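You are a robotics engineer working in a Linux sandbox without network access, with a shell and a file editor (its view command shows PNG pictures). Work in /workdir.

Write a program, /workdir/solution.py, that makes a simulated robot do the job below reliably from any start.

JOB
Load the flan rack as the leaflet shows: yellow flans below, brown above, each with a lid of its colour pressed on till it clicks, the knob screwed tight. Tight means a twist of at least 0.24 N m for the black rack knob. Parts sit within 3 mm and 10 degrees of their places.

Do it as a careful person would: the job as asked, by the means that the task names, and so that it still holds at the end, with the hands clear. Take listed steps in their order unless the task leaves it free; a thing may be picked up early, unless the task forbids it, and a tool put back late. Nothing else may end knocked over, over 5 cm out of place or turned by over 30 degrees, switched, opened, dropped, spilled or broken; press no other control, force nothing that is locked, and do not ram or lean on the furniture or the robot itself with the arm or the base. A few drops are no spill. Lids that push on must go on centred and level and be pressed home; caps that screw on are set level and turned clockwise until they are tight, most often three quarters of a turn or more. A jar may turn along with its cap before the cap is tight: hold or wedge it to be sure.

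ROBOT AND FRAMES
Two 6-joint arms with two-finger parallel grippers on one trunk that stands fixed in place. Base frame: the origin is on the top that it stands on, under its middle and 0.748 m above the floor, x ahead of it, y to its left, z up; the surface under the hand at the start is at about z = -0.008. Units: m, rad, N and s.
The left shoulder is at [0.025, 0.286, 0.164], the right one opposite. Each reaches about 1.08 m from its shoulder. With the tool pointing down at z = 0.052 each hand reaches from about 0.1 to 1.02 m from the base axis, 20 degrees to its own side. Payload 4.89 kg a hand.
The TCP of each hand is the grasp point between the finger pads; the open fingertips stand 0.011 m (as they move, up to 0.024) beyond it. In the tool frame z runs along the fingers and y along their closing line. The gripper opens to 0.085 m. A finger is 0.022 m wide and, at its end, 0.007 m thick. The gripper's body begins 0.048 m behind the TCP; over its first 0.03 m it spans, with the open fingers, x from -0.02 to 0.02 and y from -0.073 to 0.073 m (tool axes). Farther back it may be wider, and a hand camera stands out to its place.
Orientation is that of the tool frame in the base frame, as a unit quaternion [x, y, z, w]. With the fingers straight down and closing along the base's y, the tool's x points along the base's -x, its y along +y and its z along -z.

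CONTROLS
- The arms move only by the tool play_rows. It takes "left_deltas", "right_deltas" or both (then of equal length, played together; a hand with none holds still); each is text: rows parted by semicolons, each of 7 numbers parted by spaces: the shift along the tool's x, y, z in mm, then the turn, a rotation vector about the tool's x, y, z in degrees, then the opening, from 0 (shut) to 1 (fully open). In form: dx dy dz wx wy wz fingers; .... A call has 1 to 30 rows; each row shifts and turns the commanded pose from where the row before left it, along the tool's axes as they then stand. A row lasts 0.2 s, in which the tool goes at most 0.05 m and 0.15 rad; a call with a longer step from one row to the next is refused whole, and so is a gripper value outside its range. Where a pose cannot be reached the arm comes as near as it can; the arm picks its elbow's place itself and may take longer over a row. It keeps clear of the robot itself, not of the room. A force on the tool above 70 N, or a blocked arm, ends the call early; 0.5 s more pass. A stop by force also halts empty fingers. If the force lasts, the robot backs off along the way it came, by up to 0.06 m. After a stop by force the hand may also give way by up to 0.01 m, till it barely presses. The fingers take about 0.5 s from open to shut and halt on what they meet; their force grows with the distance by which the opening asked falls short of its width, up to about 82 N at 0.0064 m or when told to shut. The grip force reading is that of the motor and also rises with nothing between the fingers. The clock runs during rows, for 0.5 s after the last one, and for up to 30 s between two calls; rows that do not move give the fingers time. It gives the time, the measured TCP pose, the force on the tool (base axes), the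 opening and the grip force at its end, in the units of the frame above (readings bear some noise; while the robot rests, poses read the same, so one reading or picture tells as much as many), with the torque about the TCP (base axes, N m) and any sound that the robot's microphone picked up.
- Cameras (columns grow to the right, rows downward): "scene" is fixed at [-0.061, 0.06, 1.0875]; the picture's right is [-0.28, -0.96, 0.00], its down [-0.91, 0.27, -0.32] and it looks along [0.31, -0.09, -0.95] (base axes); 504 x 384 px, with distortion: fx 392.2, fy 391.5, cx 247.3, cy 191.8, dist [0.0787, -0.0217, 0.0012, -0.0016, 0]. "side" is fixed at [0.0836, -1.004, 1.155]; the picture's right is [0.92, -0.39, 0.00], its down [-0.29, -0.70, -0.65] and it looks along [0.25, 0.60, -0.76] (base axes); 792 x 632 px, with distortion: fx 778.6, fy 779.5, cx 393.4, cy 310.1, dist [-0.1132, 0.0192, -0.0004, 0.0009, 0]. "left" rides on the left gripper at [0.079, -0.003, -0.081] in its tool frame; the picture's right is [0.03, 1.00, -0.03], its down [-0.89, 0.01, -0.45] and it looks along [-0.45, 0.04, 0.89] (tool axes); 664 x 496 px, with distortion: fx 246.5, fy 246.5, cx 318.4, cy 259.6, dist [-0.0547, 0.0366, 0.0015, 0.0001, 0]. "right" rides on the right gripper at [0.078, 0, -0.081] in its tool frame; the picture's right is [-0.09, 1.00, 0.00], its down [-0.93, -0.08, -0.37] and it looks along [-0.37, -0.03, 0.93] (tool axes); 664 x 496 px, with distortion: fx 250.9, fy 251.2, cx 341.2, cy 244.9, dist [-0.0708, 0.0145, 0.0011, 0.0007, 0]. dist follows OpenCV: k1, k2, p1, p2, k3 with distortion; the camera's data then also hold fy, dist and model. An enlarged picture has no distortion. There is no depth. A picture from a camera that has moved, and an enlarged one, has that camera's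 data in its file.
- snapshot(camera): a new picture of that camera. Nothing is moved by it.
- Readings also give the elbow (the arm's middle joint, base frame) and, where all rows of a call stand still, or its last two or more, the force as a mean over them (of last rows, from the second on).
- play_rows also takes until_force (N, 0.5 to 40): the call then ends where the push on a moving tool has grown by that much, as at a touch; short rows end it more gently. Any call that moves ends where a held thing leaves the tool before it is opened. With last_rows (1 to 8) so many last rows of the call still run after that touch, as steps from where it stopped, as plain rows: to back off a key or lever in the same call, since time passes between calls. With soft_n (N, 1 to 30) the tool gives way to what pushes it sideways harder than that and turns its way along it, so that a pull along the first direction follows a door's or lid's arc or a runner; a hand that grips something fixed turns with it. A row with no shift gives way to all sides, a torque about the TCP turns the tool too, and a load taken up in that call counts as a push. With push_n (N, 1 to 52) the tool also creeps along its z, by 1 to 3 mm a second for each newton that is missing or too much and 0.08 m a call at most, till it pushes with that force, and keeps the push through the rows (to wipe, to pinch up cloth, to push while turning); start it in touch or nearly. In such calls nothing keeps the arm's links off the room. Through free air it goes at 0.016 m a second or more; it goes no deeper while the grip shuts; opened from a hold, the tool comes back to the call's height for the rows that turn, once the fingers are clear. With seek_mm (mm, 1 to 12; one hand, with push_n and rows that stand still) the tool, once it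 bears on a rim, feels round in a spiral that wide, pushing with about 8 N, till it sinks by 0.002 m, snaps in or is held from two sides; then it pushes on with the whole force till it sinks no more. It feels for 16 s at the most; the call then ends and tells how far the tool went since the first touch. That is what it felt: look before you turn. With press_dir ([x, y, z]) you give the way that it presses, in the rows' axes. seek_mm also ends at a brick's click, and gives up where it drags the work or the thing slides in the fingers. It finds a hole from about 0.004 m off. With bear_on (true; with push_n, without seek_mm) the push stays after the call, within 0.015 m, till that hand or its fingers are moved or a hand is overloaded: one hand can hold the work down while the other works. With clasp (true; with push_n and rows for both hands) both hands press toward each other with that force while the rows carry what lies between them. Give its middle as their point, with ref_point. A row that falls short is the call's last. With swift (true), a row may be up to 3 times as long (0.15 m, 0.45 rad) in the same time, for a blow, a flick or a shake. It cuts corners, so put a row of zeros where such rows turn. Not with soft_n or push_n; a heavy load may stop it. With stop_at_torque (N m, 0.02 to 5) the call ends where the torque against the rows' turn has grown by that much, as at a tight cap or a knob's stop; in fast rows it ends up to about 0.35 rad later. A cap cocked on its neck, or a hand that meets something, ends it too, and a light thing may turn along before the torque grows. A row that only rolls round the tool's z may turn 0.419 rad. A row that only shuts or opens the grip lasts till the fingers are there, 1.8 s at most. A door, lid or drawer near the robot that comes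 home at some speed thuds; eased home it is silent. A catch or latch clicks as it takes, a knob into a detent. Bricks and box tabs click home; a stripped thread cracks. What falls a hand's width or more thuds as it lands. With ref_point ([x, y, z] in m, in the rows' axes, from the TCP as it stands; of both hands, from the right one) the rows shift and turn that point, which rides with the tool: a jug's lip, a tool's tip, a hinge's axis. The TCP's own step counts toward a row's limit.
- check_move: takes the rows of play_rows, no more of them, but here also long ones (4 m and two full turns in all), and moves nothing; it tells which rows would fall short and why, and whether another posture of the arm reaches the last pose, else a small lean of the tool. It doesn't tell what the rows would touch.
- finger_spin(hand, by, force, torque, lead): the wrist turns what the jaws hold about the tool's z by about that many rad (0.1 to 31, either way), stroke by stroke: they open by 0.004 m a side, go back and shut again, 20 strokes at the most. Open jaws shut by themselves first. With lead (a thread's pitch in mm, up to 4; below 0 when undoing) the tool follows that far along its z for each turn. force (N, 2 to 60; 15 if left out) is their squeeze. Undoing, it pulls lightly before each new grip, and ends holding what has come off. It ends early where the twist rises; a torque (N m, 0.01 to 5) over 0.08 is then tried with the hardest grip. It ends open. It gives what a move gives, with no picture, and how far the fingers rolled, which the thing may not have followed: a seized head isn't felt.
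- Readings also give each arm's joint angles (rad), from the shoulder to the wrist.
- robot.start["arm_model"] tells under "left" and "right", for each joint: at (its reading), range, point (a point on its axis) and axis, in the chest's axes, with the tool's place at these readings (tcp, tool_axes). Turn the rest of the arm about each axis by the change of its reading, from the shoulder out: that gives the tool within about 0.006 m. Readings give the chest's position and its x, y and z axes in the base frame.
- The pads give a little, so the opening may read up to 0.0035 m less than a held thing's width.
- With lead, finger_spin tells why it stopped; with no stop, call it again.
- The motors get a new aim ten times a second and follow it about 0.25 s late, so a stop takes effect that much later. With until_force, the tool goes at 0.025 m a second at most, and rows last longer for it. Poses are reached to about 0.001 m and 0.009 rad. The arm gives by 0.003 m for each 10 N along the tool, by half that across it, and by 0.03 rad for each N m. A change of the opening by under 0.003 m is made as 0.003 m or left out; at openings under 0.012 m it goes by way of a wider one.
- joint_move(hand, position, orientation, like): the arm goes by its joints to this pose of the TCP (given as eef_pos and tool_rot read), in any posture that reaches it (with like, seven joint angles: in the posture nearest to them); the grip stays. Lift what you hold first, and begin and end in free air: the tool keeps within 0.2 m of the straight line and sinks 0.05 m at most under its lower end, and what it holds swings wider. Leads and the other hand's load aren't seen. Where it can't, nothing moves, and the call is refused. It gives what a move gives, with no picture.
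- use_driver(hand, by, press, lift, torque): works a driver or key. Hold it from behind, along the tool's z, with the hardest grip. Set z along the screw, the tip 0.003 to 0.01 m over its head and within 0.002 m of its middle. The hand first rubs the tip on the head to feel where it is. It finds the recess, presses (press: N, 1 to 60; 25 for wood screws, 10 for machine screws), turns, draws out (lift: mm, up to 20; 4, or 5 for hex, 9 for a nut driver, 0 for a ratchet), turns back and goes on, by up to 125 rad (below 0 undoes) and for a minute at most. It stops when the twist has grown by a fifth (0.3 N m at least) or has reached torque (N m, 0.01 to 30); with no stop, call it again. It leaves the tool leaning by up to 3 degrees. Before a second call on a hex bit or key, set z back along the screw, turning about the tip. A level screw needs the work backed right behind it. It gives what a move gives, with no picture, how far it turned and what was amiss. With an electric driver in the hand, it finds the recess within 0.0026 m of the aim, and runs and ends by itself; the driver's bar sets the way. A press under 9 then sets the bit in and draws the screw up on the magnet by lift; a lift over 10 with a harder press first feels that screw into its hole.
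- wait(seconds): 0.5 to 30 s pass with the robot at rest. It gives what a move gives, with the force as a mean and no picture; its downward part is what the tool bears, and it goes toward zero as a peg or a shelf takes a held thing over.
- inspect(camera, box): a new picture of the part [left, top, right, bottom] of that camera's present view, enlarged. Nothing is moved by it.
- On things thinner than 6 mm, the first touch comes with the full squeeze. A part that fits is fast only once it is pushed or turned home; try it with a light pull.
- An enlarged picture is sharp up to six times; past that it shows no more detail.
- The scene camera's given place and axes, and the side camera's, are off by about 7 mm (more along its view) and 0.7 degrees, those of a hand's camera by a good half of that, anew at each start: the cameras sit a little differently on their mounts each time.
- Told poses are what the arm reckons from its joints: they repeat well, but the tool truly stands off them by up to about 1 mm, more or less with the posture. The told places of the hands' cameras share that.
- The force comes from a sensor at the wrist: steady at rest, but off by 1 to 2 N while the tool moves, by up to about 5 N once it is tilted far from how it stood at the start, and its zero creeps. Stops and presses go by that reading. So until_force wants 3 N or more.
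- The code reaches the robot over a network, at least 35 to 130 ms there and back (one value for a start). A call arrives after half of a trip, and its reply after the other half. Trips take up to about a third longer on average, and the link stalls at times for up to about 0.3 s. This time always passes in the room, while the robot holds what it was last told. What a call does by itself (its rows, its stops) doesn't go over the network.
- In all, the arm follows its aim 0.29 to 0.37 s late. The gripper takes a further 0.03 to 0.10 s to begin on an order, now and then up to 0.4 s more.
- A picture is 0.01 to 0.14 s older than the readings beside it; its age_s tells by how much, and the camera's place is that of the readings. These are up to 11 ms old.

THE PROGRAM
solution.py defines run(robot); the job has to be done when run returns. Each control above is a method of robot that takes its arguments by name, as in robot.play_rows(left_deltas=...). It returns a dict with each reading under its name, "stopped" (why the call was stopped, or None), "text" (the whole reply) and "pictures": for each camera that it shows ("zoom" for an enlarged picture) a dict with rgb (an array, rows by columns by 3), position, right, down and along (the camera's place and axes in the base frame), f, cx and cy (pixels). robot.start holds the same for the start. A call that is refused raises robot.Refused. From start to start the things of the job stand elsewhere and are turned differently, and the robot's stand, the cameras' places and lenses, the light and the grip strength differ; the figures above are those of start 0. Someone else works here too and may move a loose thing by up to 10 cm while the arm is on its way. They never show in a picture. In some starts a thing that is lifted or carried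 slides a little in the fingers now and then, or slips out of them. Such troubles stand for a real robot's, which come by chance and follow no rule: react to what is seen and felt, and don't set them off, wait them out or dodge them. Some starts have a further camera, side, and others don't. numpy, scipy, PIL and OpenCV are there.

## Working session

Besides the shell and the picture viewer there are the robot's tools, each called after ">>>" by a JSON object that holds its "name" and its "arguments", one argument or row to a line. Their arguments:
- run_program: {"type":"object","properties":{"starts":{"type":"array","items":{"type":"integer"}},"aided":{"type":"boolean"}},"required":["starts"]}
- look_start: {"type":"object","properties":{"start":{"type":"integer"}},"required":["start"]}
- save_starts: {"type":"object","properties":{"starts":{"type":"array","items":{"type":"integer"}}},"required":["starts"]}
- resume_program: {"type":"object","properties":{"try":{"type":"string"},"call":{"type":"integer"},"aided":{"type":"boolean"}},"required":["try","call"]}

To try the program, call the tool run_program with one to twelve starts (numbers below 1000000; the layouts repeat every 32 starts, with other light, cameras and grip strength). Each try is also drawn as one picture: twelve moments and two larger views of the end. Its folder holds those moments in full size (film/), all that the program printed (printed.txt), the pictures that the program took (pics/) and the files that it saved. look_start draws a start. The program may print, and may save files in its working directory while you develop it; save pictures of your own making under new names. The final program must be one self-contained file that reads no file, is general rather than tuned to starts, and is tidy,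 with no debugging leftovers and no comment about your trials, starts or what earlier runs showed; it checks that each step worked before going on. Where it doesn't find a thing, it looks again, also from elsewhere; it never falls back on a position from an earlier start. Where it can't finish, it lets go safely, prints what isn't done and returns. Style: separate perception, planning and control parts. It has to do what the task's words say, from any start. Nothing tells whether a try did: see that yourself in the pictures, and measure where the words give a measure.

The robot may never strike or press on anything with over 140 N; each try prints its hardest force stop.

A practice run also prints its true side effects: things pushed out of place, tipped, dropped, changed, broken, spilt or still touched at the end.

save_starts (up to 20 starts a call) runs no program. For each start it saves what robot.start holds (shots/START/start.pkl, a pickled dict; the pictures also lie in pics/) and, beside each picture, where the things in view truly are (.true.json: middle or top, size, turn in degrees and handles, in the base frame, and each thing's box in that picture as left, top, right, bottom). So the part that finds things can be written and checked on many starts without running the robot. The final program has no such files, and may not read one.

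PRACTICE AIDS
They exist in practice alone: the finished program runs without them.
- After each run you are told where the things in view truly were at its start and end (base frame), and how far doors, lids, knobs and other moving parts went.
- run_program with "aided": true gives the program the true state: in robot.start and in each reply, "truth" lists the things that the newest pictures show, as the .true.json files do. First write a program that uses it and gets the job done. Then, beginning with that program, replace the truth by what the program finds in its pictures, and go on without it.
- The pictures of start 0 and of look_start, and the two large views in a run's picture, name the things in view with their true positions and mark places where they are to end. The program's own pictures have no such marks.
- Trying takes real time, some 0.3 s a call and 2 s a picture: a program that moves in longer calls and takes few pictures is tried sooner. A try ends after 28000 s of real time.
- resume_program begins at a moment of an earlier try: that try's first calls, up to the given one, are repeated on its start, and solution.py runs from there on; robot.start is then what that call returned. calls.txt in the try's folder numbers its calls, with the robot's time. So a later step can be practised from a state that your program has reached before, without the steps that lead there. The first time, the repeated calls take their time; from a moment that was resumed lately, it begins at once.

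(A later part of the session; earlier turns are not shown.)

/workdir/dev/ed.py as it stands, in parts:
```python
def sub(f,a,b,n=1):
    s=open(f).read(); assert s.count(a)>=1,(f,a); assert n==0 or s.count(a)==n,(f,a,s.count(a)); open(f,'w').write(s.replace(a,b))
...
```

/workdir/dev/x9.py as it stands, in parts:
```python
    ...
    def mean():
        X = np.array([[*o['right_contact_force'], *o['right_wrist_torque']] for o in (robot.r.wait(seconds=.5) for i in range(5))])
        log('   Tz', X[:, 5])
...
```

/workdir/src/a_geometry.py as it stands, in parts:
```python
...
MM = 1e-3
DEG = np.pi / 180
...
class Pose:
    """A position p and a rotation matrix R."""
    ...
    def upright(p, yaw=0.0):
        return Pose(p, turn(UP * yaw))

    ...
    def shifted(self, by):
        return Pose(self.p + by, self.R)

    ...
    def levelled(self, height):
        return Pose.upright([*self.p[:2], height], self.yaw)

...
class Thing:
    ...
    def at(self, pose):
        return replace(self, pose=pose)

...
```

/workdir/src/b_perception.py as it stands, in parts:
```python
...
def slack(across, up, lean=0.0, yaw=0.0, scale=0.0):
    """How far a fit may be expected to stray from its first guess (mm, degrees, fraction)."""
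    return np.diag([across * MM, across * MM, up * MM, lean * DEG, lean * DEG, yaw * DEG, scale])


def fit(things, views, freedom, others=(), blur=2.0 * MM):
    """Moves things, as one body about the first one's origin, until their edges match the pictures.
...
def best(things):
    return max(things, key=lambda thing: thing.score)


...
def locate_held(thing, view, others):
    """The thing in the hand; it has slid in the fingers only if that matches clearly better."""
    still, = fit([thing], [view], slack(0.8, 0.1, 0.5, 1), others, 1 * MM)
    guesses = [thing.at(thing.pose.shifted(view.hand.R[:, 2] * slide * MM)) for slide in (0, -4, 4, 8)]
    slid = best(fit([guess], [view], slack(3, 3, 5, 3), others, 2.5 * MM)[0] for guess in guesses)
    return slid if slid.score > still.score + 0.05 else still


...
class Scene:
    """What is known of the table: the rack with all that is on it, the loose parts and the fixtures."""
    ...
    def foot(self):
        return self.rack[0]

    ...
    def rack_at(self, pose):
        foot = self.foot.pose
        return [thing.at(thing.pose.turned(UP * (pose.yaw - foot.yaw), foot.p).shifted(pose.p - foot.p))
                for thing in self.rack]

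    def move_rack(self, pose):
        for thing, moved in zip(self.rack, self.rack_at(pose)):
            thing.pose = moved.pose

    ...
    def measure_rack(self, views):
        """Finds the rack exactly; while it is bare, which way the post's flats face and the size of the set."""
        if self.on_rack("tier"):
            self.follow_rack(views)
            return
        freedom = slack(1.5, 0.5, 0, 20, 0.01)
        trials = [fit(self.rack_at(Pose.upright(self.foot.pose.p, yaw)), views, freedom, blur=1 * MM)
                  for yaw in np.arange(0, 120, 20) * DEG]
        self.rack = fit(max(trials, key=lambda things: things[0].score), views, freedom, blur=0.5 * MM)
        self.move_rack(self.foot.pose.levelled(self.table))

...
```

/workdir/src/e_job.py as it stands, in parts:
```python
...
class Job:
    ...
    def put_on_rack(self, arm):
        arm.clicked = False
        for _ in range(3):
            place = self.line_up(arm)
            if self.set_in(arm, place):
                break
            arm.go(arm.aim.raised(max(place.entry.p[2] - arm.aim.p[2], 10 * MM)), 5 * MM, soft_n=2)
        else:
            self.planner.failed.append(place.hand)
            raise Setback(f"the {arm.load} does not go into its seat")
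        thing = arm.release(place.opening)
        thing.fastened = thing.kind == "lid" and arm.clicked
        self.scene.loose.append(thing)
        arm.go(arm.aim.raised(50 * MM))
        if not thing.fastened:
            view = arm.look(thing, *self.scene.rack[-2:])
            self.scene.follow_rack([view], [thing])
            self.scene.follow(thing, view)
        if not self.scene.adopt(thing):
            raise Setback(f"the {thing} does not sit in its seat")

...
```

```bash
cd /workdir && cat dev/y1.py dev/y0.py dev/wrap.py dev/build.py dev/ed.py dev/tw.sh dev/t42.py; cat dev/exp.py | head -40
```

```text
def run(robot):
    pics = {s: robot.snapshot(camera=s)['pictures'][s] for s in MIRROR}
    robot.start = dict(robot.start, pictures=pics)
    arm = Arm(robot, 'left'); arm.opening = 50 * MM
    helper = Arm(robot, 'right'); helper.opening = 0
    foot = Pose.upright([.3043, -.0183, -.0068], 23 * DEG); sc = 1.016
    R = hand_rotation(-37 * DEG, 45 * DEG)
    c = foot.outward((heading(-60 * DEG) * 55 + UP * FOOT_TOP) * MM * sc)
    hand = Pose(c - R @ [-PAD_HALF_WIDTH, 0, tip_reach(0)], R); e = hand.raised(8 * MM)
    helper.go(e.drawn_back(.12).raised(.05)); helper.go(e.drawn_back(.065)); print(helper.go(e, 5 * MM, until_force=5))
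    print(helper.go(hand.raised(-5 * MM), 2 * MM, until_force=4), (helper.pose.p - hand.p) / MM)
    for f in (10, 20, 30):
        helper.follow([helper.aim] * 8, push_n=f, press_dir=(-UP @ helper.aim.R).tolist(), bear_on=True)
        print(f, (helper.pose.p - hand.p) / MM, helper.force)
    def steps(n, angle):
        out = []
        for _ in range(n):
            path = [arm.aim @ Pose.upright((0, 0, 0), a) for a in np.linspace(0, angle, 4)[1:]]
            arm.follow(path); arm.aim = path[-1]
            out.append('%.2f' % arm.torque[2])
        print('step %.0f' % (angle / DEG), *out)
    def watch(tag):
        T = []
        for _ in range(4):
            r = robot.wait(seconds=0.5); arm.read(r); helper.read(r); T.append([*arm.torque, *arm.force])
        print(tag, 'mean', np.mean(T, 0), 'sd', np.std(T, 0)[:3], 'helper', (helper.pose.p - hand.p) / MM, helper.force)
    def regrip(to):
        arm.set_opening(50 * MM); arm.set_opening(to * MM)
    for to in (30, 27):
        regrip(to); steps(7, 5 * DEG); watch('turned')
        regrip(to); steps(9, -35 / 9 * DEG)
    arm.set_opening(50 * MM)
    helper.go(helper.aim.raised(20 * MM))
run = spied(run)

# dev: logging round the real job
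_print = print
def print(*a): log('PRINT', *a); _print('#%d' % _ST['n'], *a)
def _attach(views, things):
    for v in views:
        if hasattr(v, 'index'): _PICS[v.index]['things'] += [pack(t) for t in things]
_locate = locate
def locate(thing, levels, views, others):
    f = _locate(thing, levels, views, others); _attach(views[-1:], [f])
    log('    locate', thing, ps(f.pose), 'moved', (f.pose.p - thing.pose.p) / MM, 'dyaw %.1f' % (wrap(f.pose.yaw - thing.pose.yaw) / DEG), 'score %.2f' % f.score, 'sc %.3f' % f.scale); return f
_locate_held = locate_held
def locate_held(thing, view, others):
    f = _locate_held(thing, view, others); _attach([view], [f])
    log('    held', thing, 'moved', (f.top - thing.top) @ view.hand.R / MM, 'turn', turn_vector(f.pose.R @ thing.pose.R.T) @ view.hand.R / DEG, 'score %.2f' % f.score); return f
def _after(cls, name, note):
    old = getattr(cls, name)
    def new(s, *a, **k):
        r = old(s, *a, **k); note(s, r, *a, **k); return r
    setattr(cls, name, new)
def _before(cls, name, note):
    old = getattr(cls, name)
    def new(s, *a, **k):
        note(s, *a, **k); return old(s, *a, **k)
    setattr(cls, name, new)
def _stock(s, r, views):
    log('  STOCK table %.1f scale %.3f trays %d wall %s' % (s.table / MM, s.scale, len(s.trays), ps(s.walls[0])))
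    for t in s.besides(): log('     ', 'R' if t in s.rack else ' ', t, ps(t.pose), '%.2f' % t.score)
    _attach(views, s.besides())
_after(Scene, 'find_parts', _stock)
_after(View, 'remounted', lambda s, r, e: setattr(r, 'index', s.index))
_after(Scene, 'measure_rack', lambda s, r, v: (log('  POST', ps(s.foot.pose), '%.3f %.2f' % (s.scale, s.foot.score)), _attach(v, s.rack)))
_fit = fit
def fit(things, views, *a, **k):
    r = _fit(things, views, *a, **k); _ST['score'] = r[0].score; return r
_after(Scene, 'follow_rack', lambda s, r, v, o=(): (log('    rack', ps(s.foot.pose), '%.2f' % _ST['score']), _attach(v, s.rack)))
_before(Job, 'pick', lambda s, arm, t: log('== PICK', t, arm.side, ps(t.pose), 'cpu %.0f' % time.process_time()))
_after(Planner, 'grasping', lambda s, g, side, t, now: log('    grasp', t, side, *([hs(g.hand), 'op %.0f cl %.1f cost %.1f' % (g.opening / MM, g.clearance / MM, g.cost)] if g else [None])))
_after(Job, 'line_up', lambda s, g, arm: log('    place', hs(g.hand), 'op %.0f cl %.1f' % (g.opening / MM, g.clearance / MM), 'seat', ps(g.hand @ arm.load.pose), 'held', arm.load.pose.p / MM))
_after(Job, 'lower', lambda s, h, arm, place: log('    lowered to %.1f' % (h / MM)))
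_after(Scene, 'follow_knob', lambda s, r, k, v: log('    knob over guard %.1f' % ((k.pose.p[2] - s.on_rack('guard')[0].top[2]) / MM)))
_before(Scene, 'follow_flan', lambda s, f, v, o: _ST.update(was=f.pose.p))
_after(Scene, 'follow_flan', lambda s, r, f, v, o: log('    flan moved', (f.pose.p - _ST['was']) / MM, '%.2f' % _ST['score']))
_after(Scene, 'find_rack', lambda s, r, v: log('  RACK', ps(s.foot.pose), '%.2f' % _ST['score']))
run = spied(run)


# ---------------------------------------------------------------- dev wrapper
import pickle, time, traceback, base64, zlib, re as _re
np.set_printoptions(precision=2, suppress=True, linewidth=220)
_LOGF = open('dev.txt', 'w'); _PICS = []; _ST = dict(n=0, t=0)
def log(*a):
    _LOGF.write(' '.join(map(str, a)) + '\n'); _LOGF.flush()
def ps(P):
    return '(%.1f %.1f %.1f y%.1f l%.1f)' % (*P.p / MM, P.yaw / DEG, P.lean / DEG)
def hs(P):
    return '(%.1f %.1f %.1f y%.1f t%.1f)' % (*P.p / MM, np.arctan2(-P.R[0, 1], P.R[1, 1]) / DEG, 180 - P.lean / DEG)
class Spy:
    def __init__(s, r):
        s.r = r; s.start = r.start; s.Refused = r.Refused
    def __getattr__(s, name):
        def call(**k):
            _ST['n'] += 1
            short = {a: (v.count(';') + 1 if a.endswith('deltas') else v) for a, v in k.items()}
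            try: o = getattr(s.r, name)(**k)
            except s.Refused as e:
                log('#%d' % _ST['n'], name, short, 'REFUSED', e); raise
            if name in ('snapshot', 'inspect'): return o
            if name == 'check_move':
                if 'every row' not in o['text']: log('#%d' % _ST['n'], name, short, o['text'])
                return o
            side = k.get('hand') or ('left' if 'left_deltas' in k else 'right')
            extra = [l for l in o['text'].split('\n') if l.strip() and not _re.match(r'(t:|left|right|chest|stopped|head pan|stops so far)', l)]
            P = Pose(o[side + '_eef_pos'], Rotation.from_quat(o[side + '_tool_rot']).as_matrix())
            log('#%d' % _ST['n'], 't%.0f' % o['t'], name if name != 'play_rows' else '', ' '.join('%s=%s' % (a.replace('_deltas', ''), np.round(v, 2) if not isinstance(v, (str, bool)) else v) for a, v in short.items()), hs(P),
                'F', np.array(o[side + '_contact_force']), 'T', np.array(o[side + '_wrist_torque']), 'w%.1f g%.0f' % (o[side + '_gripper_width'] / MM, o[side + '_grasp_force']),
                ('STOP<%s>' % o['stopped'].replace('the force on the tool changed by as much as was asked','touch').replace("; the commanded pose now lies on the row's line, as far along as the tool got",' ~').replace('stopped in ','')) if o['stopped'] else '', ' | '.join(extra))
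            return o
        return call
_look = Arm.look
def look(s, *a, **k):
    v = _look(s, *a, **k)
    _PICS.append(dict(n=_ST['n'], side=s.side, png=cv2.imencode('.png', v.rgb)[1].tobytes(), told=(v.told.p, v.told.R), err=(s.mount_error.p, s.mount_error.R), focal=v.focal,
                      middle=v.middle, dist=v.distortion, hand=(s.pose.p, s.pose.R), w=s.width, things=[]))
    v.index = len(_PICS) - 1
    log('#%d' % _ST['n'], 'pic', v.index, s.side, 'f%.0f' % v.focal[0])
    return v
Arm.look = look
def pack(t): return (t.kind, t.pose.p, t.pose.R, t.scale, t.colour, t.score)
def unpack(t): return Thing(t[0], Pose(t[1], t[2]), *t[3:])
def dump(): pickle.dump(_PICS, open('pics.pkl', 'wb'))
def spied(f):
    def run(robot):
        try: f(Spy(robot))
        except Exception:
            log(traceback.format_exc()); print(traceback.format_exc()[-600:])
        finally: dump()
    return run
import sys,glob
parts=sorted(glob.glob('/workdir/src/*.py'))+(['/workdir/dev/wrap.py']+sys.argv[1:] if sys.argv[1:] else [])
open('/workdir/solution.py','w').write(''.join(open(p).read() for p in parts))
compile(open('/workdir/solution.py').read(),'solution.py','exec')
def sub(f,a,b,n=1):
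    s=open(f).read(); assert s.count(a)>=1,(f,a); assert n==0 or s.count(a)==n,(f,a,s.count(a)); open(f,'w').write(s.replace(a,b))
A,B,C,D,J=['/workdir/src/'+n for n in('a_geometry.py','b_perception.py','c_planning.py','d_control.py','e_job.py')]
Y='/workdir/dev/y0.py'; W='/workdir/dev/wrap.py'
#!/bin/bash
for d in /workdir/runs/$1_*; do echo -n "${d##*start}: snaps $(grep -c 'heard: snap' $d/dev.txt) other[$(grep -o 'heard: .*' $d/dev.txt | grep -v 'heard: snap$' | cut -c8-20 | tr '\n' ' ')] over $(grep 'knob over' $d/dev.txt | tail -1 | awk '{print $4}') minrack $(grep '^    rack' $d/dev.txt | awk '{print $NF}' | sort | head -1) T "; grep -E "push_n=(25|38)" $d/dev.txt | sed -E 's/.*T \[ *([-0-9.]+) +([-0-9.]+) +([-0-9.]+) *\].*/\3/' | tr '\n' ' '; echo; done
from lib import *
exec(open('exp.py').read())
E=[]
for f in sorted(glob.glob('../runs/02[1238]_*/dev.txt')):
    s=int(re.search(r'start(\d+)',f)[1]); txt=open(f).read(); P=Pics(f.split('/')[2])
    n=int(re.findall(r' pic (\d+)',txt[:txt.index('POST')])[-1]); V=[P[i] for i in range(10,n+1)]
    tf=[t for t in truth(s) if t.kind=='foot'][0]
    sc=Scene(); sc.table=float(re.search(r'STOCK table (\S+)',txt)[1])*MM
    foot,=fit([Thing('foot',Pose([*tf.pose.p[:2],sc.table]))],[P[i] for i in range(10)],slack(4,0,scale=.03),blur=3*MM); sc.rack=[foot,replace(foot,kind='post')]
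    sc.measure_rack(V); e=wrap(sc.foot.pose.yaw-tf.pose.yaw-90*DEG,120*DEG)/DEG; E.append((e,sc.scale-tf.scale))
    print('%d:%.1f %.2f %.0f/%.0f;'%(s,e,sc.foot.score,1000*(foot.scale-tf.scale),1000*(sc.scale-tf.scale)),end=' ')
print(); print(np.mean(E,0)*[1,1000],np.std(E,0)*[1,1000])
```

```bash
cd /workdir && cat dev/t38.py; cat dev/lib.py; cat dev/ctx.sh; cat dev/t43.py; cat dev/t36.py; cat runs/029*/printed.txt | head -30
```

```text
from lib import *
for s in sorted(pickle.load(open('fix.pkl','rb'))):
    sc=full_scene(s); foot=sc.foot; out=[]
    for side in MIRROR:
        room=Room(sc,side,foot); boxes=hand_boxes(0)
        for gap in THIRDS+60*DEG:
            b=(-np.inf,)
            for sw,tilt in product((-8,0,8),(35,40,45)):
                R=hand_rotation(foot.pose.yaw+gap+sw*DEG,tilt*DEG)
                c=foot.pose.outward((heading(gap)*57+UP*FOOT_TOP)*MM*sc.scale)
                hand=Pose(c-R@[PAD_HALF_WIDTH,0,tip_reach(0)],R); e=hand.raised(6*MM)
                if s==0 and sw==0 and tilt==40 and side=='left': print(hand.outward([[k*PAD_HALF_WIDTH,0,tip_reach(0)] for k in(-1,1)])[:,2]/MM, hand.outward([.098,0,-.08])[2]/MM)
                hand=Pose(c-R@[-PAD_HALF_WIDTH,0,tip_reach(0)],R); e=hand.raised(6*MM)
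                cl=min(room.clearance(p,boxes) for p in [hand,e,*between(e,e.drawn_back(.065),.025)])
                b=max(b,(cl/MM,sw,tilt))
            if b[0]>-3: out.append('%s%d:%.1f(%d,%d)'%(side[0],wrap(foot.pose.yaw+gap)/DEG,*b))
    print(s,*out)
import glob,pickle,json,sys,time,re
for _f in sorted(glob.glob('/workdir/src/*.py')): exec(compile(open(_f).read(),_f,'exec'))
np.set_printoptions(precision=2,suppress=True,linewidth=200)
def truth(s):
    T={}
    for f in glob.glob(f'/workdir/shots/{s%32}/pics/*.true.json'):
        for t in json.load(open(f))['things']: T[(t['name'],tuple(t['centre']))]=t
    out=[]
    sc=np.mean([t['size'][0]/.1349*.5+t['size'][2]/.1482*.5 for t in T.values() if t['name']=='rack foot'])
    for t in T.values():
        k=t['name'].split()[-1]; c='' if k not in('flan','lid') else 'yellow' if t['name'].split()[0] in('egg','yellow') else 'brown'
        out.append(Thing(k,Pose.upright([*t['centre'][:2],t['foot_top_z'][0]],t['yaw']*DEG),sc,c,t['tilt']))
    return out
def mont(ims,cols,w,out='/workdir/dev/m.png'):
    h=int(w*ims[0].shape[0]/ims[0].shape[1]); ims=[cv2.resize(i,(w,h),interpolation=cv2.INTER_AREA) for i in ims]
    while len(ims)%cols: ims.append(np.zeros_like(ims[0]))
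    cv2.imwrite(out,np.vstack([np.hstack(ims[i:i+cols]) for i in range(0,len(ims),cols)])[:,:,::-1])
def logview(e,m=Pose()): return View(e['pic'],m,Pose(e['p'],Rotation.from_quat(e['q']).as_matrix()),e['w'])
def draw(v,things,k=2,col=(255,0,0),others=None):
    im=cv2.resize(v.rgb,None,fx=k,fy=k,interpolation=cv2.INTER_CUBIC)
    for t in things:
        P=t.pose.outward(t.shape.points*t.scale); F=t.shape.facing@t.pose.R.T
        ok=((v.camera.p-P)*F).sum(1)>=0
        ok&=v.sees(P,t,[o for o in (others or []) if o is not t])
        for u in (v.project(P)[ok]+.5)*k-.5:
            cv2.circle(im,(int(round(u[0])),int(round(u[1]))),0 if k<2 else 1,col,-1)
    return im
def survey(s,zoom=False):
    L=pickle.load(open(f'/workdir/runs/006_start{s}/log.pkl','rb')); C=pickle.load(open('/workdir/dev/cal6.pkl','rb'))
    return {side:[logview(e,Pose(*C[s,side][:2])) for e in L if e['side']==side and e['tag'].endswith('_z')==zoom] for side in('right','left')},(C[s,'right'][2]+C[s,'left'][2])/2
def unpack(t): return Thing(t[0], Pose(t[1], t[2]), *t[3:])
def ps(P): return '(%.1f %.1f %.1f y%.1f l%.1f)' % (*P.p / MM, P.yaw / DEG, P.lean / DEG)
class Pics:
    def __init__(s,run): s.L=pickle.load(open(glob.glob(f'/workdir/runs/{run}*/pics.pkl')[0] if '_' not in run else f'/workdir/runs/{run}/pics.pkl','rb'))
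    def __len__(s): return len(s.L)
    def __getitem__(s,i):
        e=s.L[i]; p,R=e['told']
        err=[x['err'] for x in s.L if x['side']==e['side']][-1]
        pic=dict(rgb=cv2.imdecode(np.frombuffer(e['png'],np.uint8),1),position=p,right=R[:,0],down=R[:,1],along=R[:,2],f=e['focal'][0],fy=e['focal'][1],cx=e['middle'][0]+.5,cy=e['middle'][1]+.5,dist=e['dist'])
        v=View(pic,Pose(*err),Pose(*e['hand']),e['w']); v.things=[unpack(t) for t in e['things']]; v.index=i; v.side=e['side']; return v
def label(im,t): cv2.putText(im,str(t),(8,im.shape[0]//14),0,im.shape[0]/450,(0,255,255),2); return im
def crop(v,ts,c,r,k=4):
    im=draw(v,ts,k,(0,255,0)); u=(v.project(c)+.5)*k; h=int(r*v.focal[0]/v.camera.inward(c)[2]*k)
    return cv2.getRectSubPix(im,(2*h,2*h),tuple(map(float,u)))
def surveys(pat='/workdir/runs/02[01]_*'):
    for f in sorted(glob.glob(pat)):
        s=int(re.search(r'start(\d+)',f)[1]); P=Pics(f.split('/')[-1]); z=float(re.search(r'STOCK table (\S+)',open(f+'/dev.txt').read())[1])*MM
        yield s,[P[i] for i in range(10)],z
    if '02[01]' in pat:
        for s in (15,17,19,21,24,29):
            V,z=survey(s); yield s,V['right']+V['left'],z
def ortho(V,z,step=2*MM,c=(0.38,0),half=(.42,.8)):
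    g=ground_grid(np.array([*c,z]),half,step); best=np.zeros(g.shape[:2]); im=np.zeros((*g.shape[:2],3),np.uint8)
    for v in V:
        w=unit(v.camera.p-g)[...,2]*v.sees(g); k=w>best; im[k]=sample(v.rgb,v.project(g))[k]; best=np.maximum(best,w)
    return g,im
def full_scene(s):
    z,fx,walls,trays=pickle.load(open('/workdir/dev/fix.pkl','rb'))[s]
    sc=Scene(); sc.table,sc.fixtures,sc.walls,sc.trays=z,fx,[Pose(*w) for w in walls],[(Pose(p,R),h) for p,R,h in trays]
    f=[t for t in truth(s) if t.kind=='foot'][0]; f.pose=Pose.upright([*f.pose.p[:2],z],f.pose.yaw+90*DEG)
    sc.rack=[f,replace(f,kind='post')]
    for kind,col,n in LEAFLET:
        for seat in sc.open_seats(kind): sc.rack.append(Thing(kind,seat.raised(-8*MM*(kind=='knob')),f.scale,col))
    return sc
#!/bin/bash
# ctx.sh RUN_startS pattern nth before [after]
f=/workdir/runs/$1/dev.txt; n=$(grep -n "$2" $f | sed -n "${3}p" | cut -d: -f1); echo "--- $1"; sed -n "$((n>$4?n-$4:1)),$((n+${5:-0}))p" $f | sed -E 's/ T \[[^]]*\]//; s/ +/ /g; s/until_force/uf/; s/\((left|right) hand\)//' | cut -c1-${W:-170}
from lib import *
out={}
for f in sorted(glob.glob(f'../runs/{sys.argv[1]}_*/dev.txt')):
    s=int(re.search(r'start(\d+)',f)[1]); txt=open(f).read()
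    for blk in txt.split('== PICK ')[1:]:
        m=re.search(r'held (.*) moved \[(.*?)\] turn \[(.*?)\].*\n(?:.*\n){1,2}    place \(.* t(\S+)\) op.*\n.*\n.*\n    lowered to (\S+)',blk)
        if m: out.setdefault(m[1],[]).append((float(m[5]),float(m[4]),float(m[3].split()[1]),s))
for k,v in out.items():
    v.sort(); print(k,len(v),np.percentile([o[0] for o in v],[0,10,50,90]),'; '.join('%.1f t%.0f r%.1f s%d'%o for o in v if o[0]>1.5))
from lib import *
for f in sorted(glob.glob(f'../runs/{sys.argv[1]}_*/dev.txt')):
    s=int(re.search(r'start(\d+)',f)[1]); txt=open(f).read()
    foot=[t for t in truth(s) if t.kind=='foot'][0]; ref=foot.pose.yaw+90*DEG
    e=lambda y:'%.1f'%(wrap(float(y)*DEG-ref,120*DEG)/DEG)
    post=re.findall(r'POST \(.* y(\S+) l.*\) \S+ (\S+)',txt)
    print(s,'post',e(post[0][0]),post[0][1],'|',*[e(y) for y in re.findall(r'\n    rack \(.* y(\S+) l',txt)][:30])
None
stopped in row 7 (right hand): the force on the tool changed by as much as was asked; the commanded pose now lies on the row's line, as far along as the tool got [-0.67 -0.31 -0.9 ]
10 [-0.57 -0.41 -1.  ] [-0.1 -0.9  9.6]
20 [-0.47 -0.41 -1.1 ] [-2.5 -1.8 19.9]
30 [-0.37 -0.51 -1.2 ] [-5.5 -2.3 31.1]
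step 5 0.10 0.13 0.24 0.35 0.45 0.61 0.75
turned mean [0.23 0.   0.4  0.75 0.5  1.95] sd [0.19 0.24 0.11] helper [-0.17 -0.51 -1.2 ] [-4.5 -2.1 31.4]
step -4 -0.56 -0.38 -0.36 -0.25 -0.15 -0.12 -0.07 -0.05 -0.13
step 5 0.20 0.12 0.07 0.38 0.17 0.42 0.19
turned mean [-0.09 -0.26  0.35  4.07  1.28  2.4 ] sd [0.5  0.71 0.25] helper [ 0.93 -0.11 -0.9 ] [-2.9 -2.2 28.3]
step -4 -0.36 -0.45 -0.33 -0.21 -0.10 -0.04 -0.09 -0.09 -0.07
```

```bash
cd /workdir/dev && export OMP_NUM_THREADS=1 OPENBLAS_NUM_THREADS=1 && cat t41.py && python t41.py 2>&1 | tail -40; python t43.py 028
```

```text
from lib import *
for kind in('tier','guard'):
  out=[]
  for f in sorted(glob.glob('../runs/02[138]_*/dev.txt')):
    s=int(re.search(r'start(\d+)',f)[1]); txt=open(f).read(); sc=float(re.search(r'scale (\S+)',txt)[1])
    for blk in txt.split('== PICK ')[1:]:
        if not blk.startswith(kind): continue
        m=re.search(r'place \(.* y(\S+) t(\S+)\) op.*seat \(.* y(\S+) l.*\n.* w(\S+) g.*\n.* w(\S+) g',blk)
        d=m and re.search(r'locate %s.* dyaw (\S+)'%kind,blk[m.end():])
        if d: out.append(((float(m[1])-float(m[3]))%(120 if kind=='tier' else 60),float(m[2]),float(m[4])/sc,float(m[5])/sc,float(d[1]),s))
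  print(kind,'; '.join('%.0f t%.0f w%.1f>%.1f d%.1f s%d'%o for o in sorted(out)))
tier 0 t0 w23.6>23.6 d-0.1 s7; 0 t0 w23.7>23.7 d-0.0 s5; 0 t0 w23.8>23.8 d0.1 s17; 0 t0 w23.6>23.6 d0.0 s7; 0 t40 w23.8>23.8 d0.1 s2; 0 t40 w23.6>23.6 d0.1 s26; 10 t40 w23.2>23.2 d0.1 s16; 10 t0 w23.8>23.8 d-0.1 s18; 10 t39 w23.8>23.8 d-0.0 s13; 10 t15 w23.6>23.6 d-0.1 s20; 10 t40 w23.7>23.7 d0.2 s5; 24 t0 w23.3>23.3 d-0.0 s12; 30 t40 w23.1>23.1 d-0.0 s8; 40 t40 w23.9>23.9 d-0.2 s4; 40 t40 w23.9>23.9 d-0.1 s4; 40 t40 w23.9>23.9 d0.1 s20; 50 t0 w23.7>23.7 d-0.1 s1; 50 t40 w23.4>23.4 d-0.1 s7; 50 t0 w23.6>23.6 d0.2 s28; 50 t40 w23.4>23.4 d-0.2 s7; 50 t40 w23.7>23.7 d-0.1 s27; 50 t0 w23.4>23.4 d0.0 s7; 50 t40 w23.6>23.6 d-0.0 s28; 50 t1 w23.7>23.7 d0.0 s27; 60 t40 w23.6>23.6 d-0.0 s7; 60 t40 w23.9>23.9 d-0.1 s3; 60 t0 w23.9>23.9 d0.0 s4; 60 t16 w24.0>24.0 d-0.0 s23; 60 t0 w24.1>24.1 d0.1 s11; 60 t40 w24.1>24.1 d-0.1 s11; 70 t40 w23.6>23.6 d-0.1 s22; 70 t0 w23.4>23.4 d-0.1 s30; 70 t0 w23.8>23.8 d0.0 s13; 80 t48 w23.6>23.6 d-0.2 s23; 80 t0 w23.7>23.7 d-0.1 s25; 80 t0 w24.0>24.0 d-0.0 s16; 80 t0 w23.6>23.6 d0.0 s22; 83 t0 w23.8>23.8 d-0.0 s2; 90 t40 w23.5>23.5 d0.2 s9; 90 t40 w23.4>23.4 d0.0 s9; 100 t40 w23.8>23.8 d0.1 s18; 100 t0 w23.6>23.6 d0.0 s3; 100 t15 w23.7>23.7 d-0.2 s31; 110 t0 w23.7>23.7 d0.0 s9; 110 t40 w23.6>23.6 d-0.1 s10; 110 t40 w23.7>23.7 d-0.1 s1; 110 t40 w23.0>23.0 d0.1 s12; 110 t48 w23.7>23.7 d-0.0 s31; 110 t40 w23.5>23.5 d0.1 s17; 110 t0 w23.4>23.4 d0.0 s26; 110 t40 w23.4>23.4 d0.2 s30; 120 t40 w23.7>23.7 d-0.1 s25
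guard 0 t0 w24.1>24.1 d-0.4 s7; 0 t0 w23.2>23.2 d7.4 s16; 0 t0 w24.9>24.9 d-0.2 s26; 0 t0 w22.8>22.8 d8.1 s16; 1 t0 w23.2>23.2 d9.0 s16; 9 t0 w23.7>23.7 d0.3 s1; 10 t0 w23.4>23.4 d0.2 s22; 19 t0 w25.2>25.2 d0.1 s4; 20 t0 w24.8>24.8 d0.1 s23; 20 t0 w24.8>23.2 d13.5 s16; 22 t0 w23.3>23.3 d-0.5 s28; 30 t0 w24.9>24.9 d-0.3 s31; 30 t0 w24.1>24.1 d-0.2 s25; 30 t0 w25.0>25.0 d-0.1 s17; 30 t0 w24.7>24.7 d-0.1 s9; 40 t0 w23.3>23.3 d0.3 s27; 40 t0 w23.6>23.6 d0.8 s20; 40 t0 w24.6>24.6 d-0.2 s2; 40 t0 w24.0>24.0 d0.1 s12; 51 t0 w23.2>23.2 d-0.5 s18; 52 t0 w23.4>23.4 d-0.7 s30; 60 t0 w24.9>24.9 d0.0 s7
tier 24 [-0.4  -0.17 -0.    0.2 ] 2.7 t48 r0.2 s31
yellow flan 36 [-1.1  -0.55  0.    0.8 ] 4.9 t26 r2.3 s25; 5.1 t26 r1.8 s7
yellow lid 36 [0.   0.55 1.   1.5 ] 1.6 t0 r0.1 s27; 1.8 t0 r-0.2 s27; 5.0 t15 r-0.1 s22
brown flan 36 [-1.7  -0.95 -0.1   0.6 ] 5.4 t0 r-0.5 s7
brown lid 36 [-0.5  -0.1   0.6   1.55] 1.6 t0 r-0.1 s27; 1.8 t0 r-0.4 s27; 1.8 t0 r-0.5 s22; 3.7 t1 r-1.1 s7
guard 15 [-1.1  -0.26  0.1  26.76] 26.7 t0 r-0.0 s16; 26.8 t0 r0.1 s22; 28.3 t0 r0.0 s7
knob 11 [-2.6 -0.8 -0.3  1.2] 1.7 t0 r0.0 s18
```

```bash
cd /workdir/dev && export OMP_NUM_THREADS=1 OPENBLAS_NUM_THREADS=1 && : > exp.py && (time python t42.py) 2>&1 | tail -6
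cat > exp.py <<'EOF'
def measure_rack(self, views):
    freedom = slack(1.5, 0.5, 0, 20, 0.01)
    for _ in range(2):
        trials = [fit(self.rack_at(Pose.upright(self.foot.pose.p, yaw)), views, freedom, blur=1 * MM)
                  for yaw in np.arange(0, 120, 20) * DEG]
        self.rack = fit(max(trials, key=lambda things: things[0].score), views, freedom, blur=0.5 * MM)
        for view in views:
            seen = fit(self.rack, [view], slack(1, 1), blur=1 * MM)[0]
            view.camera = view.camera.shifted(self.foot.pose.p - seen.pose.p)
    self.move_rack(self.foot.pose.levelled(self.table))
Scene.measure_rack = measure_rack
EOF
(time python t42.py) 2>&1 | tail -6
```

```text
1:-0.3 0.58 0/2; 10:0.7 0.58 -8/-2; 11:0.1 0.61 -4/-3; 12:2.1 0.63 16/3; 13:1.3 0.62 -8/-4; 2:-2.2 0.56 -5/1; 3:0.0 0.62 -0/1; 4:-1.4 0.60 1/-3; 5:-0.7 0.61 -5/3; 7:3.0 0.47 -3/6; 8:-0.4 0.63 -8/-5; 9:1.0 0.59 0/2; 10:0.9 0.59 -9/-2; 11:0.4 0.62 -2/-3; 13:1.3 0.61 -8/-4; 14:-0.7 0.62 -9/-5; 17:1.7 0.65 -5/-5; 21:-1.0 0.65 -9/-3; 3:0.1 0.63 -1/0; 4:0.6 0.60 4/0; 5:-0.7 0.61 -5/2; 7:2.6 0.48 -4/6; 8:1.0 0.62 -7/-5; 9:0.6 0.59 1/2; 17:1.7 0.64 -6/-4; 4:-0.9 0.60 1/-2; 7:5.1 0.44 -4/0; 9:0.8 0.59 0/2; 16:0.2 0.63 1/3; 18:0.7 0.61 -8/-4; 20:-0.1 0.57 -5/-2; 22:-0.6 0.62 -2/-1; 23:-1.6 0.67 -8/-4; 25:0.8 0.63 -6/-3; 26:-0.1 0.57 -7/-2; 27:-1.4 0.61 -8/-2; 28:-1.0 0.64 -7/-4; 30:-0.8 0.62 -10/-2; 31:-0.6 0.64 -6/-3; 7:6.3 0.45 -3/-0; 
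[ 0.47 -1.08] [1.66 2.97]

real	0m34.083s
user	0m31.921s
sys	0m1.847s
1:-0.0 0.65 0/2; 10:0.5 0.63 -8/-2; 11:0.3 0.69 -4/-3; 12:1.6 0.68 16/3; 13:1.6 0.64 -8/-3; 2:-0.7 0.67 -5/1; 3:0.0 0.68 -0/1; 4:0.6 0.66 1/-3; 5:-0.4 0.67 -5/4; 7:0.9 0.62 -3/6; 8:-1.6 0.69 -8/-4; 9:1.1 0.65 0/1; 10:0.7 0.63 -9/-2; 11:0.4 0.69 -2/-3; 13:1.6 0.67 -8/-4; 14:-0.7 0.66 -9/-5; 17:1.5 0.72 -5/-4; 21:-1.1 0.69 -9/-3; 3:0.0 0.68 -1/0; 4:0.9 0.67 4/0; 5:-0.3 0.67 -5/2; 7:0.8 0.61 -4/5; 8:1.2 0.68 -7/-5; 9:0.9 0.65 1/2; 17:1.6 0.71 -6/-4; 4:0.6 0.66 1/-2; 7:1.1 0.61 -4/0; 9:1.0 0.65 0/2; 16:-0.1 0.67 1/3; 18:-0.5 0.67 -8/-4; 20:-0.2 0.65 -5/-2; 22:-0.2 0.69 -2/-1; 23:-1.4 0.71 -8/-4; 25:0.6 0.71 -6/-3; 26:-2.5 0.62 -7/-2; 27:-1.3 0.66 -8/-2; 28:-0.2 0.69 -7/-4; 30:-0.6 0.66 -10/-2; 31:-0.6 0.70 -6/-3; 7:1.5 0.60 -3/-0; 
[ 0.21 -1.11] [0.98 2.89]

real	1m4.638s
user	1m3.721s
sys	0m0.680s
```

```bash
cd /workdir/dev && export OMP_NUM_THREADS=1 OPENBLAS_NUM_THREADS=1 && cp -r ../src src_028 && cat > e1.py <<'EOF'
from ed import *
sub(B,'''        """Finds the rack exactly; while it is bare, which way the post's flats face and the size of the set."""
''','''        """Finds the rack exactly; while it is bare, which way the post's flats face and the size of the set.

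        The flats are so narrow that each view's own small offset has to be taken out first.
        """
''')
sub(B,'''        trials = [fit(self.rack_at(Pose.upright(self.foot.pose.p, yaw)), views, freedom, blur=1 * MM)
                  for yaw in np.arange(0, 120, 20) * DEG]
        self.rack = fit(max(trials, key=lambda things: things[0].score), views, freedom, blur=0.5 * MM)
''','''        for _ in range(3):
            trials = [fit(self.rack_at(Pose.upright(self.foot.pose.p, yaw)), views, freedom, blur=1 * MM)
                      for yaw in np.arange(0, 120, 20) * DEG]
            self.rack = fit(max(trials, key=lambda things: things[0].score), views, freedom, blur=0.5 * MM)
            for view in views:
                seen = fit(self.rack, [view], slack(1, 1), blur=1 * MM)[0]
                view.camera = view.camera.shifted(self.foot.pose.p - seen.pose.p)
''')
sub(B,'''    """The thing in the hand; it has slid in the fingers only if that matches clearly better."""
    still, = fit([thing], [view], slack(0.8, 0.1, 0.5, 1), others, 1 * MM)
    guesses = [thing.at(thing.pose.shifted(view.hand.R[:, 2] * slide * MM)) for slide in (0, -4, 4, 8)]
    slid = best(fit([guess], [view], slack(3, 3, 5, 3), others, 2.5 * MM)[0] for guess in guesses)
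    return slid if slid.score > still.score + 0.05 else still
''','''    """The thing in the hand; it has slid or tipped in the fingers only if that matches clearly better."""
    still, = fit([thing], [view], slack(0.8, 0.1, 0.5, 1), others, 1 * MM)
    guesses = [thing.at(thing.pose.shifted(view.hand.R[:, 2] * slide * MM)) for slide in (0, -4, 4, 8)]
    slid, tipped = (best(fit([guess], [view], slack(3, 3, lean, 3), others, 2.5 * MM)[0] for guess in guesses)
                    for lean in (0, 5))
    return max((still, 0), (slid, 0.04), (tipped, 0.1), key=lambda option: option[0].score - option[1])[0]
''')
EOF
python e1.py; : > exp.py; python t42.py | tail -2; cat t35.py
```

```text
1:-0.0 0.66 0/2; 10:0.5 0.64 -8/-2; 11:0.3 0.69 -4/-3; 12:1.6 0.69 16/3; 13:1.6 0.65 -8/-3; 2:-0.5 0.67 -5/1; 3:0.0 0.69 -0/1; 4:1.0 0.67 1/-3; 5:-0.4 0.68 -5/4; 7:0.6 0.63 -3/6; 8:-2.0 0.69 -8/-4; 9:1.0 0.66 0/1; 10:0.7 0.64 -9/-2; 11:0.4 0.69 -2/-3; 13:1.6 0.67 -8/-4; 14:-0.7 0.66 -9/-5; 17:1.4 0.72 -5/-4; 21:-1.1 0.69 -9/-3; 3:0.0 0.68 -1/0; 4:0.9 0.67 4/0; 5:-0.3 0.67 -5/2; 7:0.6 0.62 -4/5; 8:1.3 0.69 -7/-5; 9:0.9 0.66 1/2; 17:1.6 0.71 -6/-4; 4:1.0 0.67 1/-2; 7:0.7 0.63 -4/-0; 9:1.0 0.66 0/2; 16:-0.1 0.67 1/3; 18:-1.3 0.68 -8/-4; 20:-0.2 0.65 -5/-2; 22:-0.1 0.69 -2/-1; 23:-1.5 0.71 -8/-4; 25:0.6 0.72 -6/-3; 26:-3.0 0.63 -7/-2; 27:-1.3 0.67 -8/-2; 28:-0.1 0.69 -7/-4; 30:-0.6 0.67 -10/-2; 31:-0.6 0.70 -6/-3; 7:0.9 0.63 -3/-0; 
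[ 0.16 -1.1 ] [1.05 2.88]
from lib import *
rows=[]
for f in sorted(glob.glob('../runs/02[123]_*/dev.txt')):
    run=f.split('/')[2]; s=int(run.split('start')[1]); P=Pics(run); T=truth(s)
    txt=open(f).read(); m=re.search(r'STOCK table (\S+) scale (\S+)',txt)
    if not m: continue
    table=float(m[1])*MM; sc=float(m[2])
    for i,e in enumerate(P.L):
        if len(e['things'])==1 and e['things'][0][0] in('flan','lid'):
            t=unpack(e['things'][0])
            if t.score<.4 or t.pose.p[2]>table+18*MM: continue
            u=min((u for u in T if u.kind==t.kind),key=lambda u:np.hypot(*(u.pose.p-t.pose.p)[:2]))
            if np.hypot(*(u.pose.p-t.pose.p)[:2])>10*MM: continue
            rows.append((run,i,t.kind,t.colour,t.pose.p,t.pose.R,u.score,table,sc,u.pose.p))
pickle.dump(rows,open('picks.pkl','wb')); print(len(rows))
out=[];last=None
for run,i,kind,col,p,R,tilt,table,sc,tp in rows:
    if run!=last: P=Pics(run); last=run
    v=P[i]; t=Thing(kind,Pose(p,R),sc,col)
    lev=table+np.array([0,6,11.8])*MM; lev=lev[[np.abs(lev-tp[2]).argmin()]] if tilt<2 else lev
    guesses=[]
    for level in lev:
        g=t.at(t.pose.levelled(level)); match,=scan([v],kind,g.pose.p,t.radius+10*MM,1*MM,sc); guesses+=[g,t.at(match.pose)]
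    flat=best(fit([g],[v],slack(1.5,1,0,3),(),1.5*MM)[0] for g in guesses)
    lean=best(fit([g],[v],slack(4,4,8,3),(),3*MM)[0] for g in (t,flat))
    el=np.degrees(np.arccos(unit(v.camera.p-t.top)[2]))
    out.append((run,i,kind,col,tilt,el,flat.score,lean.score,lean.pose.lean/DEG))
    if tilt>=2 or lean.pose.lean>3*DEG and lean.score>flat.score+.02: print(run,i,col,kind,'true %.0f view %.0f flat %.2f lean %.2f %.1f'%out[-1][4:])
o=np.array([r[4:] for r in out if r[2]=='flan' and r[4]<2])
for a,b in((0,8),(8,15),(15,25),(25,35),(35,60)):
    k=(o[:,1]>=a)&(o[:,1]<b); print(a,b,k.sum(),np.percentile(o[k,2],[0,10,50,90]) if k.any() else '')
```

```bash
cd /workdir/dev && export OMP_NUM_THREADS=1 OPENBLAS_NUM_THREADS=1 && cat > exp.py <<'EOF'
MODE=sys.argv[1]
def measure_rack(self, views):
    freedom = slack(1.5, 0.5, 0, 20, 0.01)
    for _ in range(3):
        trials = [fit(self.rack_at(Pose.upright(self.foot.pose.p, yaw)), views, freedom, blur=1 * MM)
                  for yaw in np.arange(0, 120, 20) * DEG]
        self.rack = fit(max(trials, key=lambda things: things[0].score), views, freedom, blur=0.5 * MM)
        if MODE=='foot':
          for view in views:
            seen = fit(self.rack[:1], [view], slack(1, 1), self.rack[1:], blur=1 * MM)[0]
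            view.camera = view.camera.shifted(self.foot.pose.p - seen.pose.p)
        else:
          off=np.mean([(self.foot.pose.p - fit(self.rack, [view], slack(1, 1), blur=1 * MM)[0].pose.p) @ view.camera.R for view in views],0)
          for view in views: view.camera = view.camera @ Pose(off)
    self.move_rack(self.foot.pose.levelled(self.table))
Scene.measure_rack = measure_rack
EOF
python t42.py foot | tail -2 > a.txt & python t42.py common | tail -2; wait; cat a.txt
```

```text
1:-0.3 0.58 0/3; 10:0.5 0.58 -8/-4; 11:0.3 0.63 -4/-4; 12:0.3 0.62 16/2; 13:1.4 0.62 -8/-4; 2:-0.7 0.62 -5/-0; 3:0.1 0.62 -0/1; 4:-1.0 0.59 1/-2; 5:-1.0 0.62 -5/3; 7:-0.2 0.52 -3/2; 8:-0.3 0.63 -8/-5; 9:0.7 0.60 0/0; 10:0.8 0.58 -9/-3; 11:0.4 0.62 -2/-4; 13:1.3 0.61 -8/-6; 14:-1.0 0.62 -9/-6; 17:1.3 0.68 -5/-5; 21:-0.8 0.65 -9/-3; 3:0.1 0.63 -1/-0; 4:0.6 0.60 4/0; 5:-0.7 0.61 -5/1; 7:0.0 0.53 -4/1; 8:0.9 0.62 -7/-6; 9:0.6 0.59 1/1; 17:1.4 0.67 -6/-5; 4:-0.5 0.60 1/-2; 7:0.2 0.54 -4/-4; 9:0.7 0.60 0/1; 16:0.1 0.63 1/2; 18:1.5 0.62 -8/-4; 20:-0.1 0.58 -5/-3; 22:-0.3 0.62 -2/-2; 23:-1.4 0.67 -8/-4; 25:1.2 0.62 -6/-3; 26:-0.1 0.57 -7/-3; 27:-1.4 0.61 -8/-3; 28:-1.3 0.64 -7/-5; 30:-0.7 0.62 -10/-3; 31:-0.9 0.65 -6/-4; 7:0.0 0.53 -3/-4; 
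[ 0.05 -2.06] [0.82 2.69]
1:-0.2 0.66 0/1; 10:0.5 0.62 -8/-3; 11:0.4 0.69 -4/-4; 12:-0.4 0.68 16/3; 13:2.0 0.64 -8/-3; 2:-0.2 0.66 -5/1; 3:0.3 0.68 -0/1; 4:0.8 0.66 1/-3; 5:-1.1 0.67 -5/4; 7:0.8 0.62 -3/6; 8:-1.8 0.68 -8/-5; 9:0.9 0.65 0/1; 10:0.9 0.62 -9/-3; 11:0.4 0.68 -2/-3; 13:1.7 0.66 -8/-4; 14:-1.0 0.65 -9/-4; 17:1.6 0.71 -5/-4; 21:-0.6 0.69 -9/-3; 3:0.2 0.67 -1/0; 4:0.7 0.67 4/-0; 5:-1.1 0.66 -5/2; 7:0.6 0.62 -4/5; 8:-1.4 0.68 -7/-5; 9:0.9 0.65 1/1; 17:1.9 0.70 -6/-4; 4:0.1 0.66 1/-2; 7:0.9 0.62 -4/-1; 9:1.0 0.65 0/1; 16:0.6 0.66 1/3; 18:-2.4 0.67 -8/-5; 20:-2.3 0.66 -5/-3; 22:-0.7 0.68 -2/-1; 23:-1.0 0.69 -8/-4; 25:0.6 0.71 -6/-3; 26:-2.4 0.62 -7/-2; 27:-1.1 0.67 -8/-2; 28:-0.7 0.68 -7/-4; 30:-0.2 0.65 -10/-2; 31:-0.6 0.69 -6/-3; 7:0.9 0.62 -3/-1; 
[-0.02 -1.3 ] [1.13 2.79]
```

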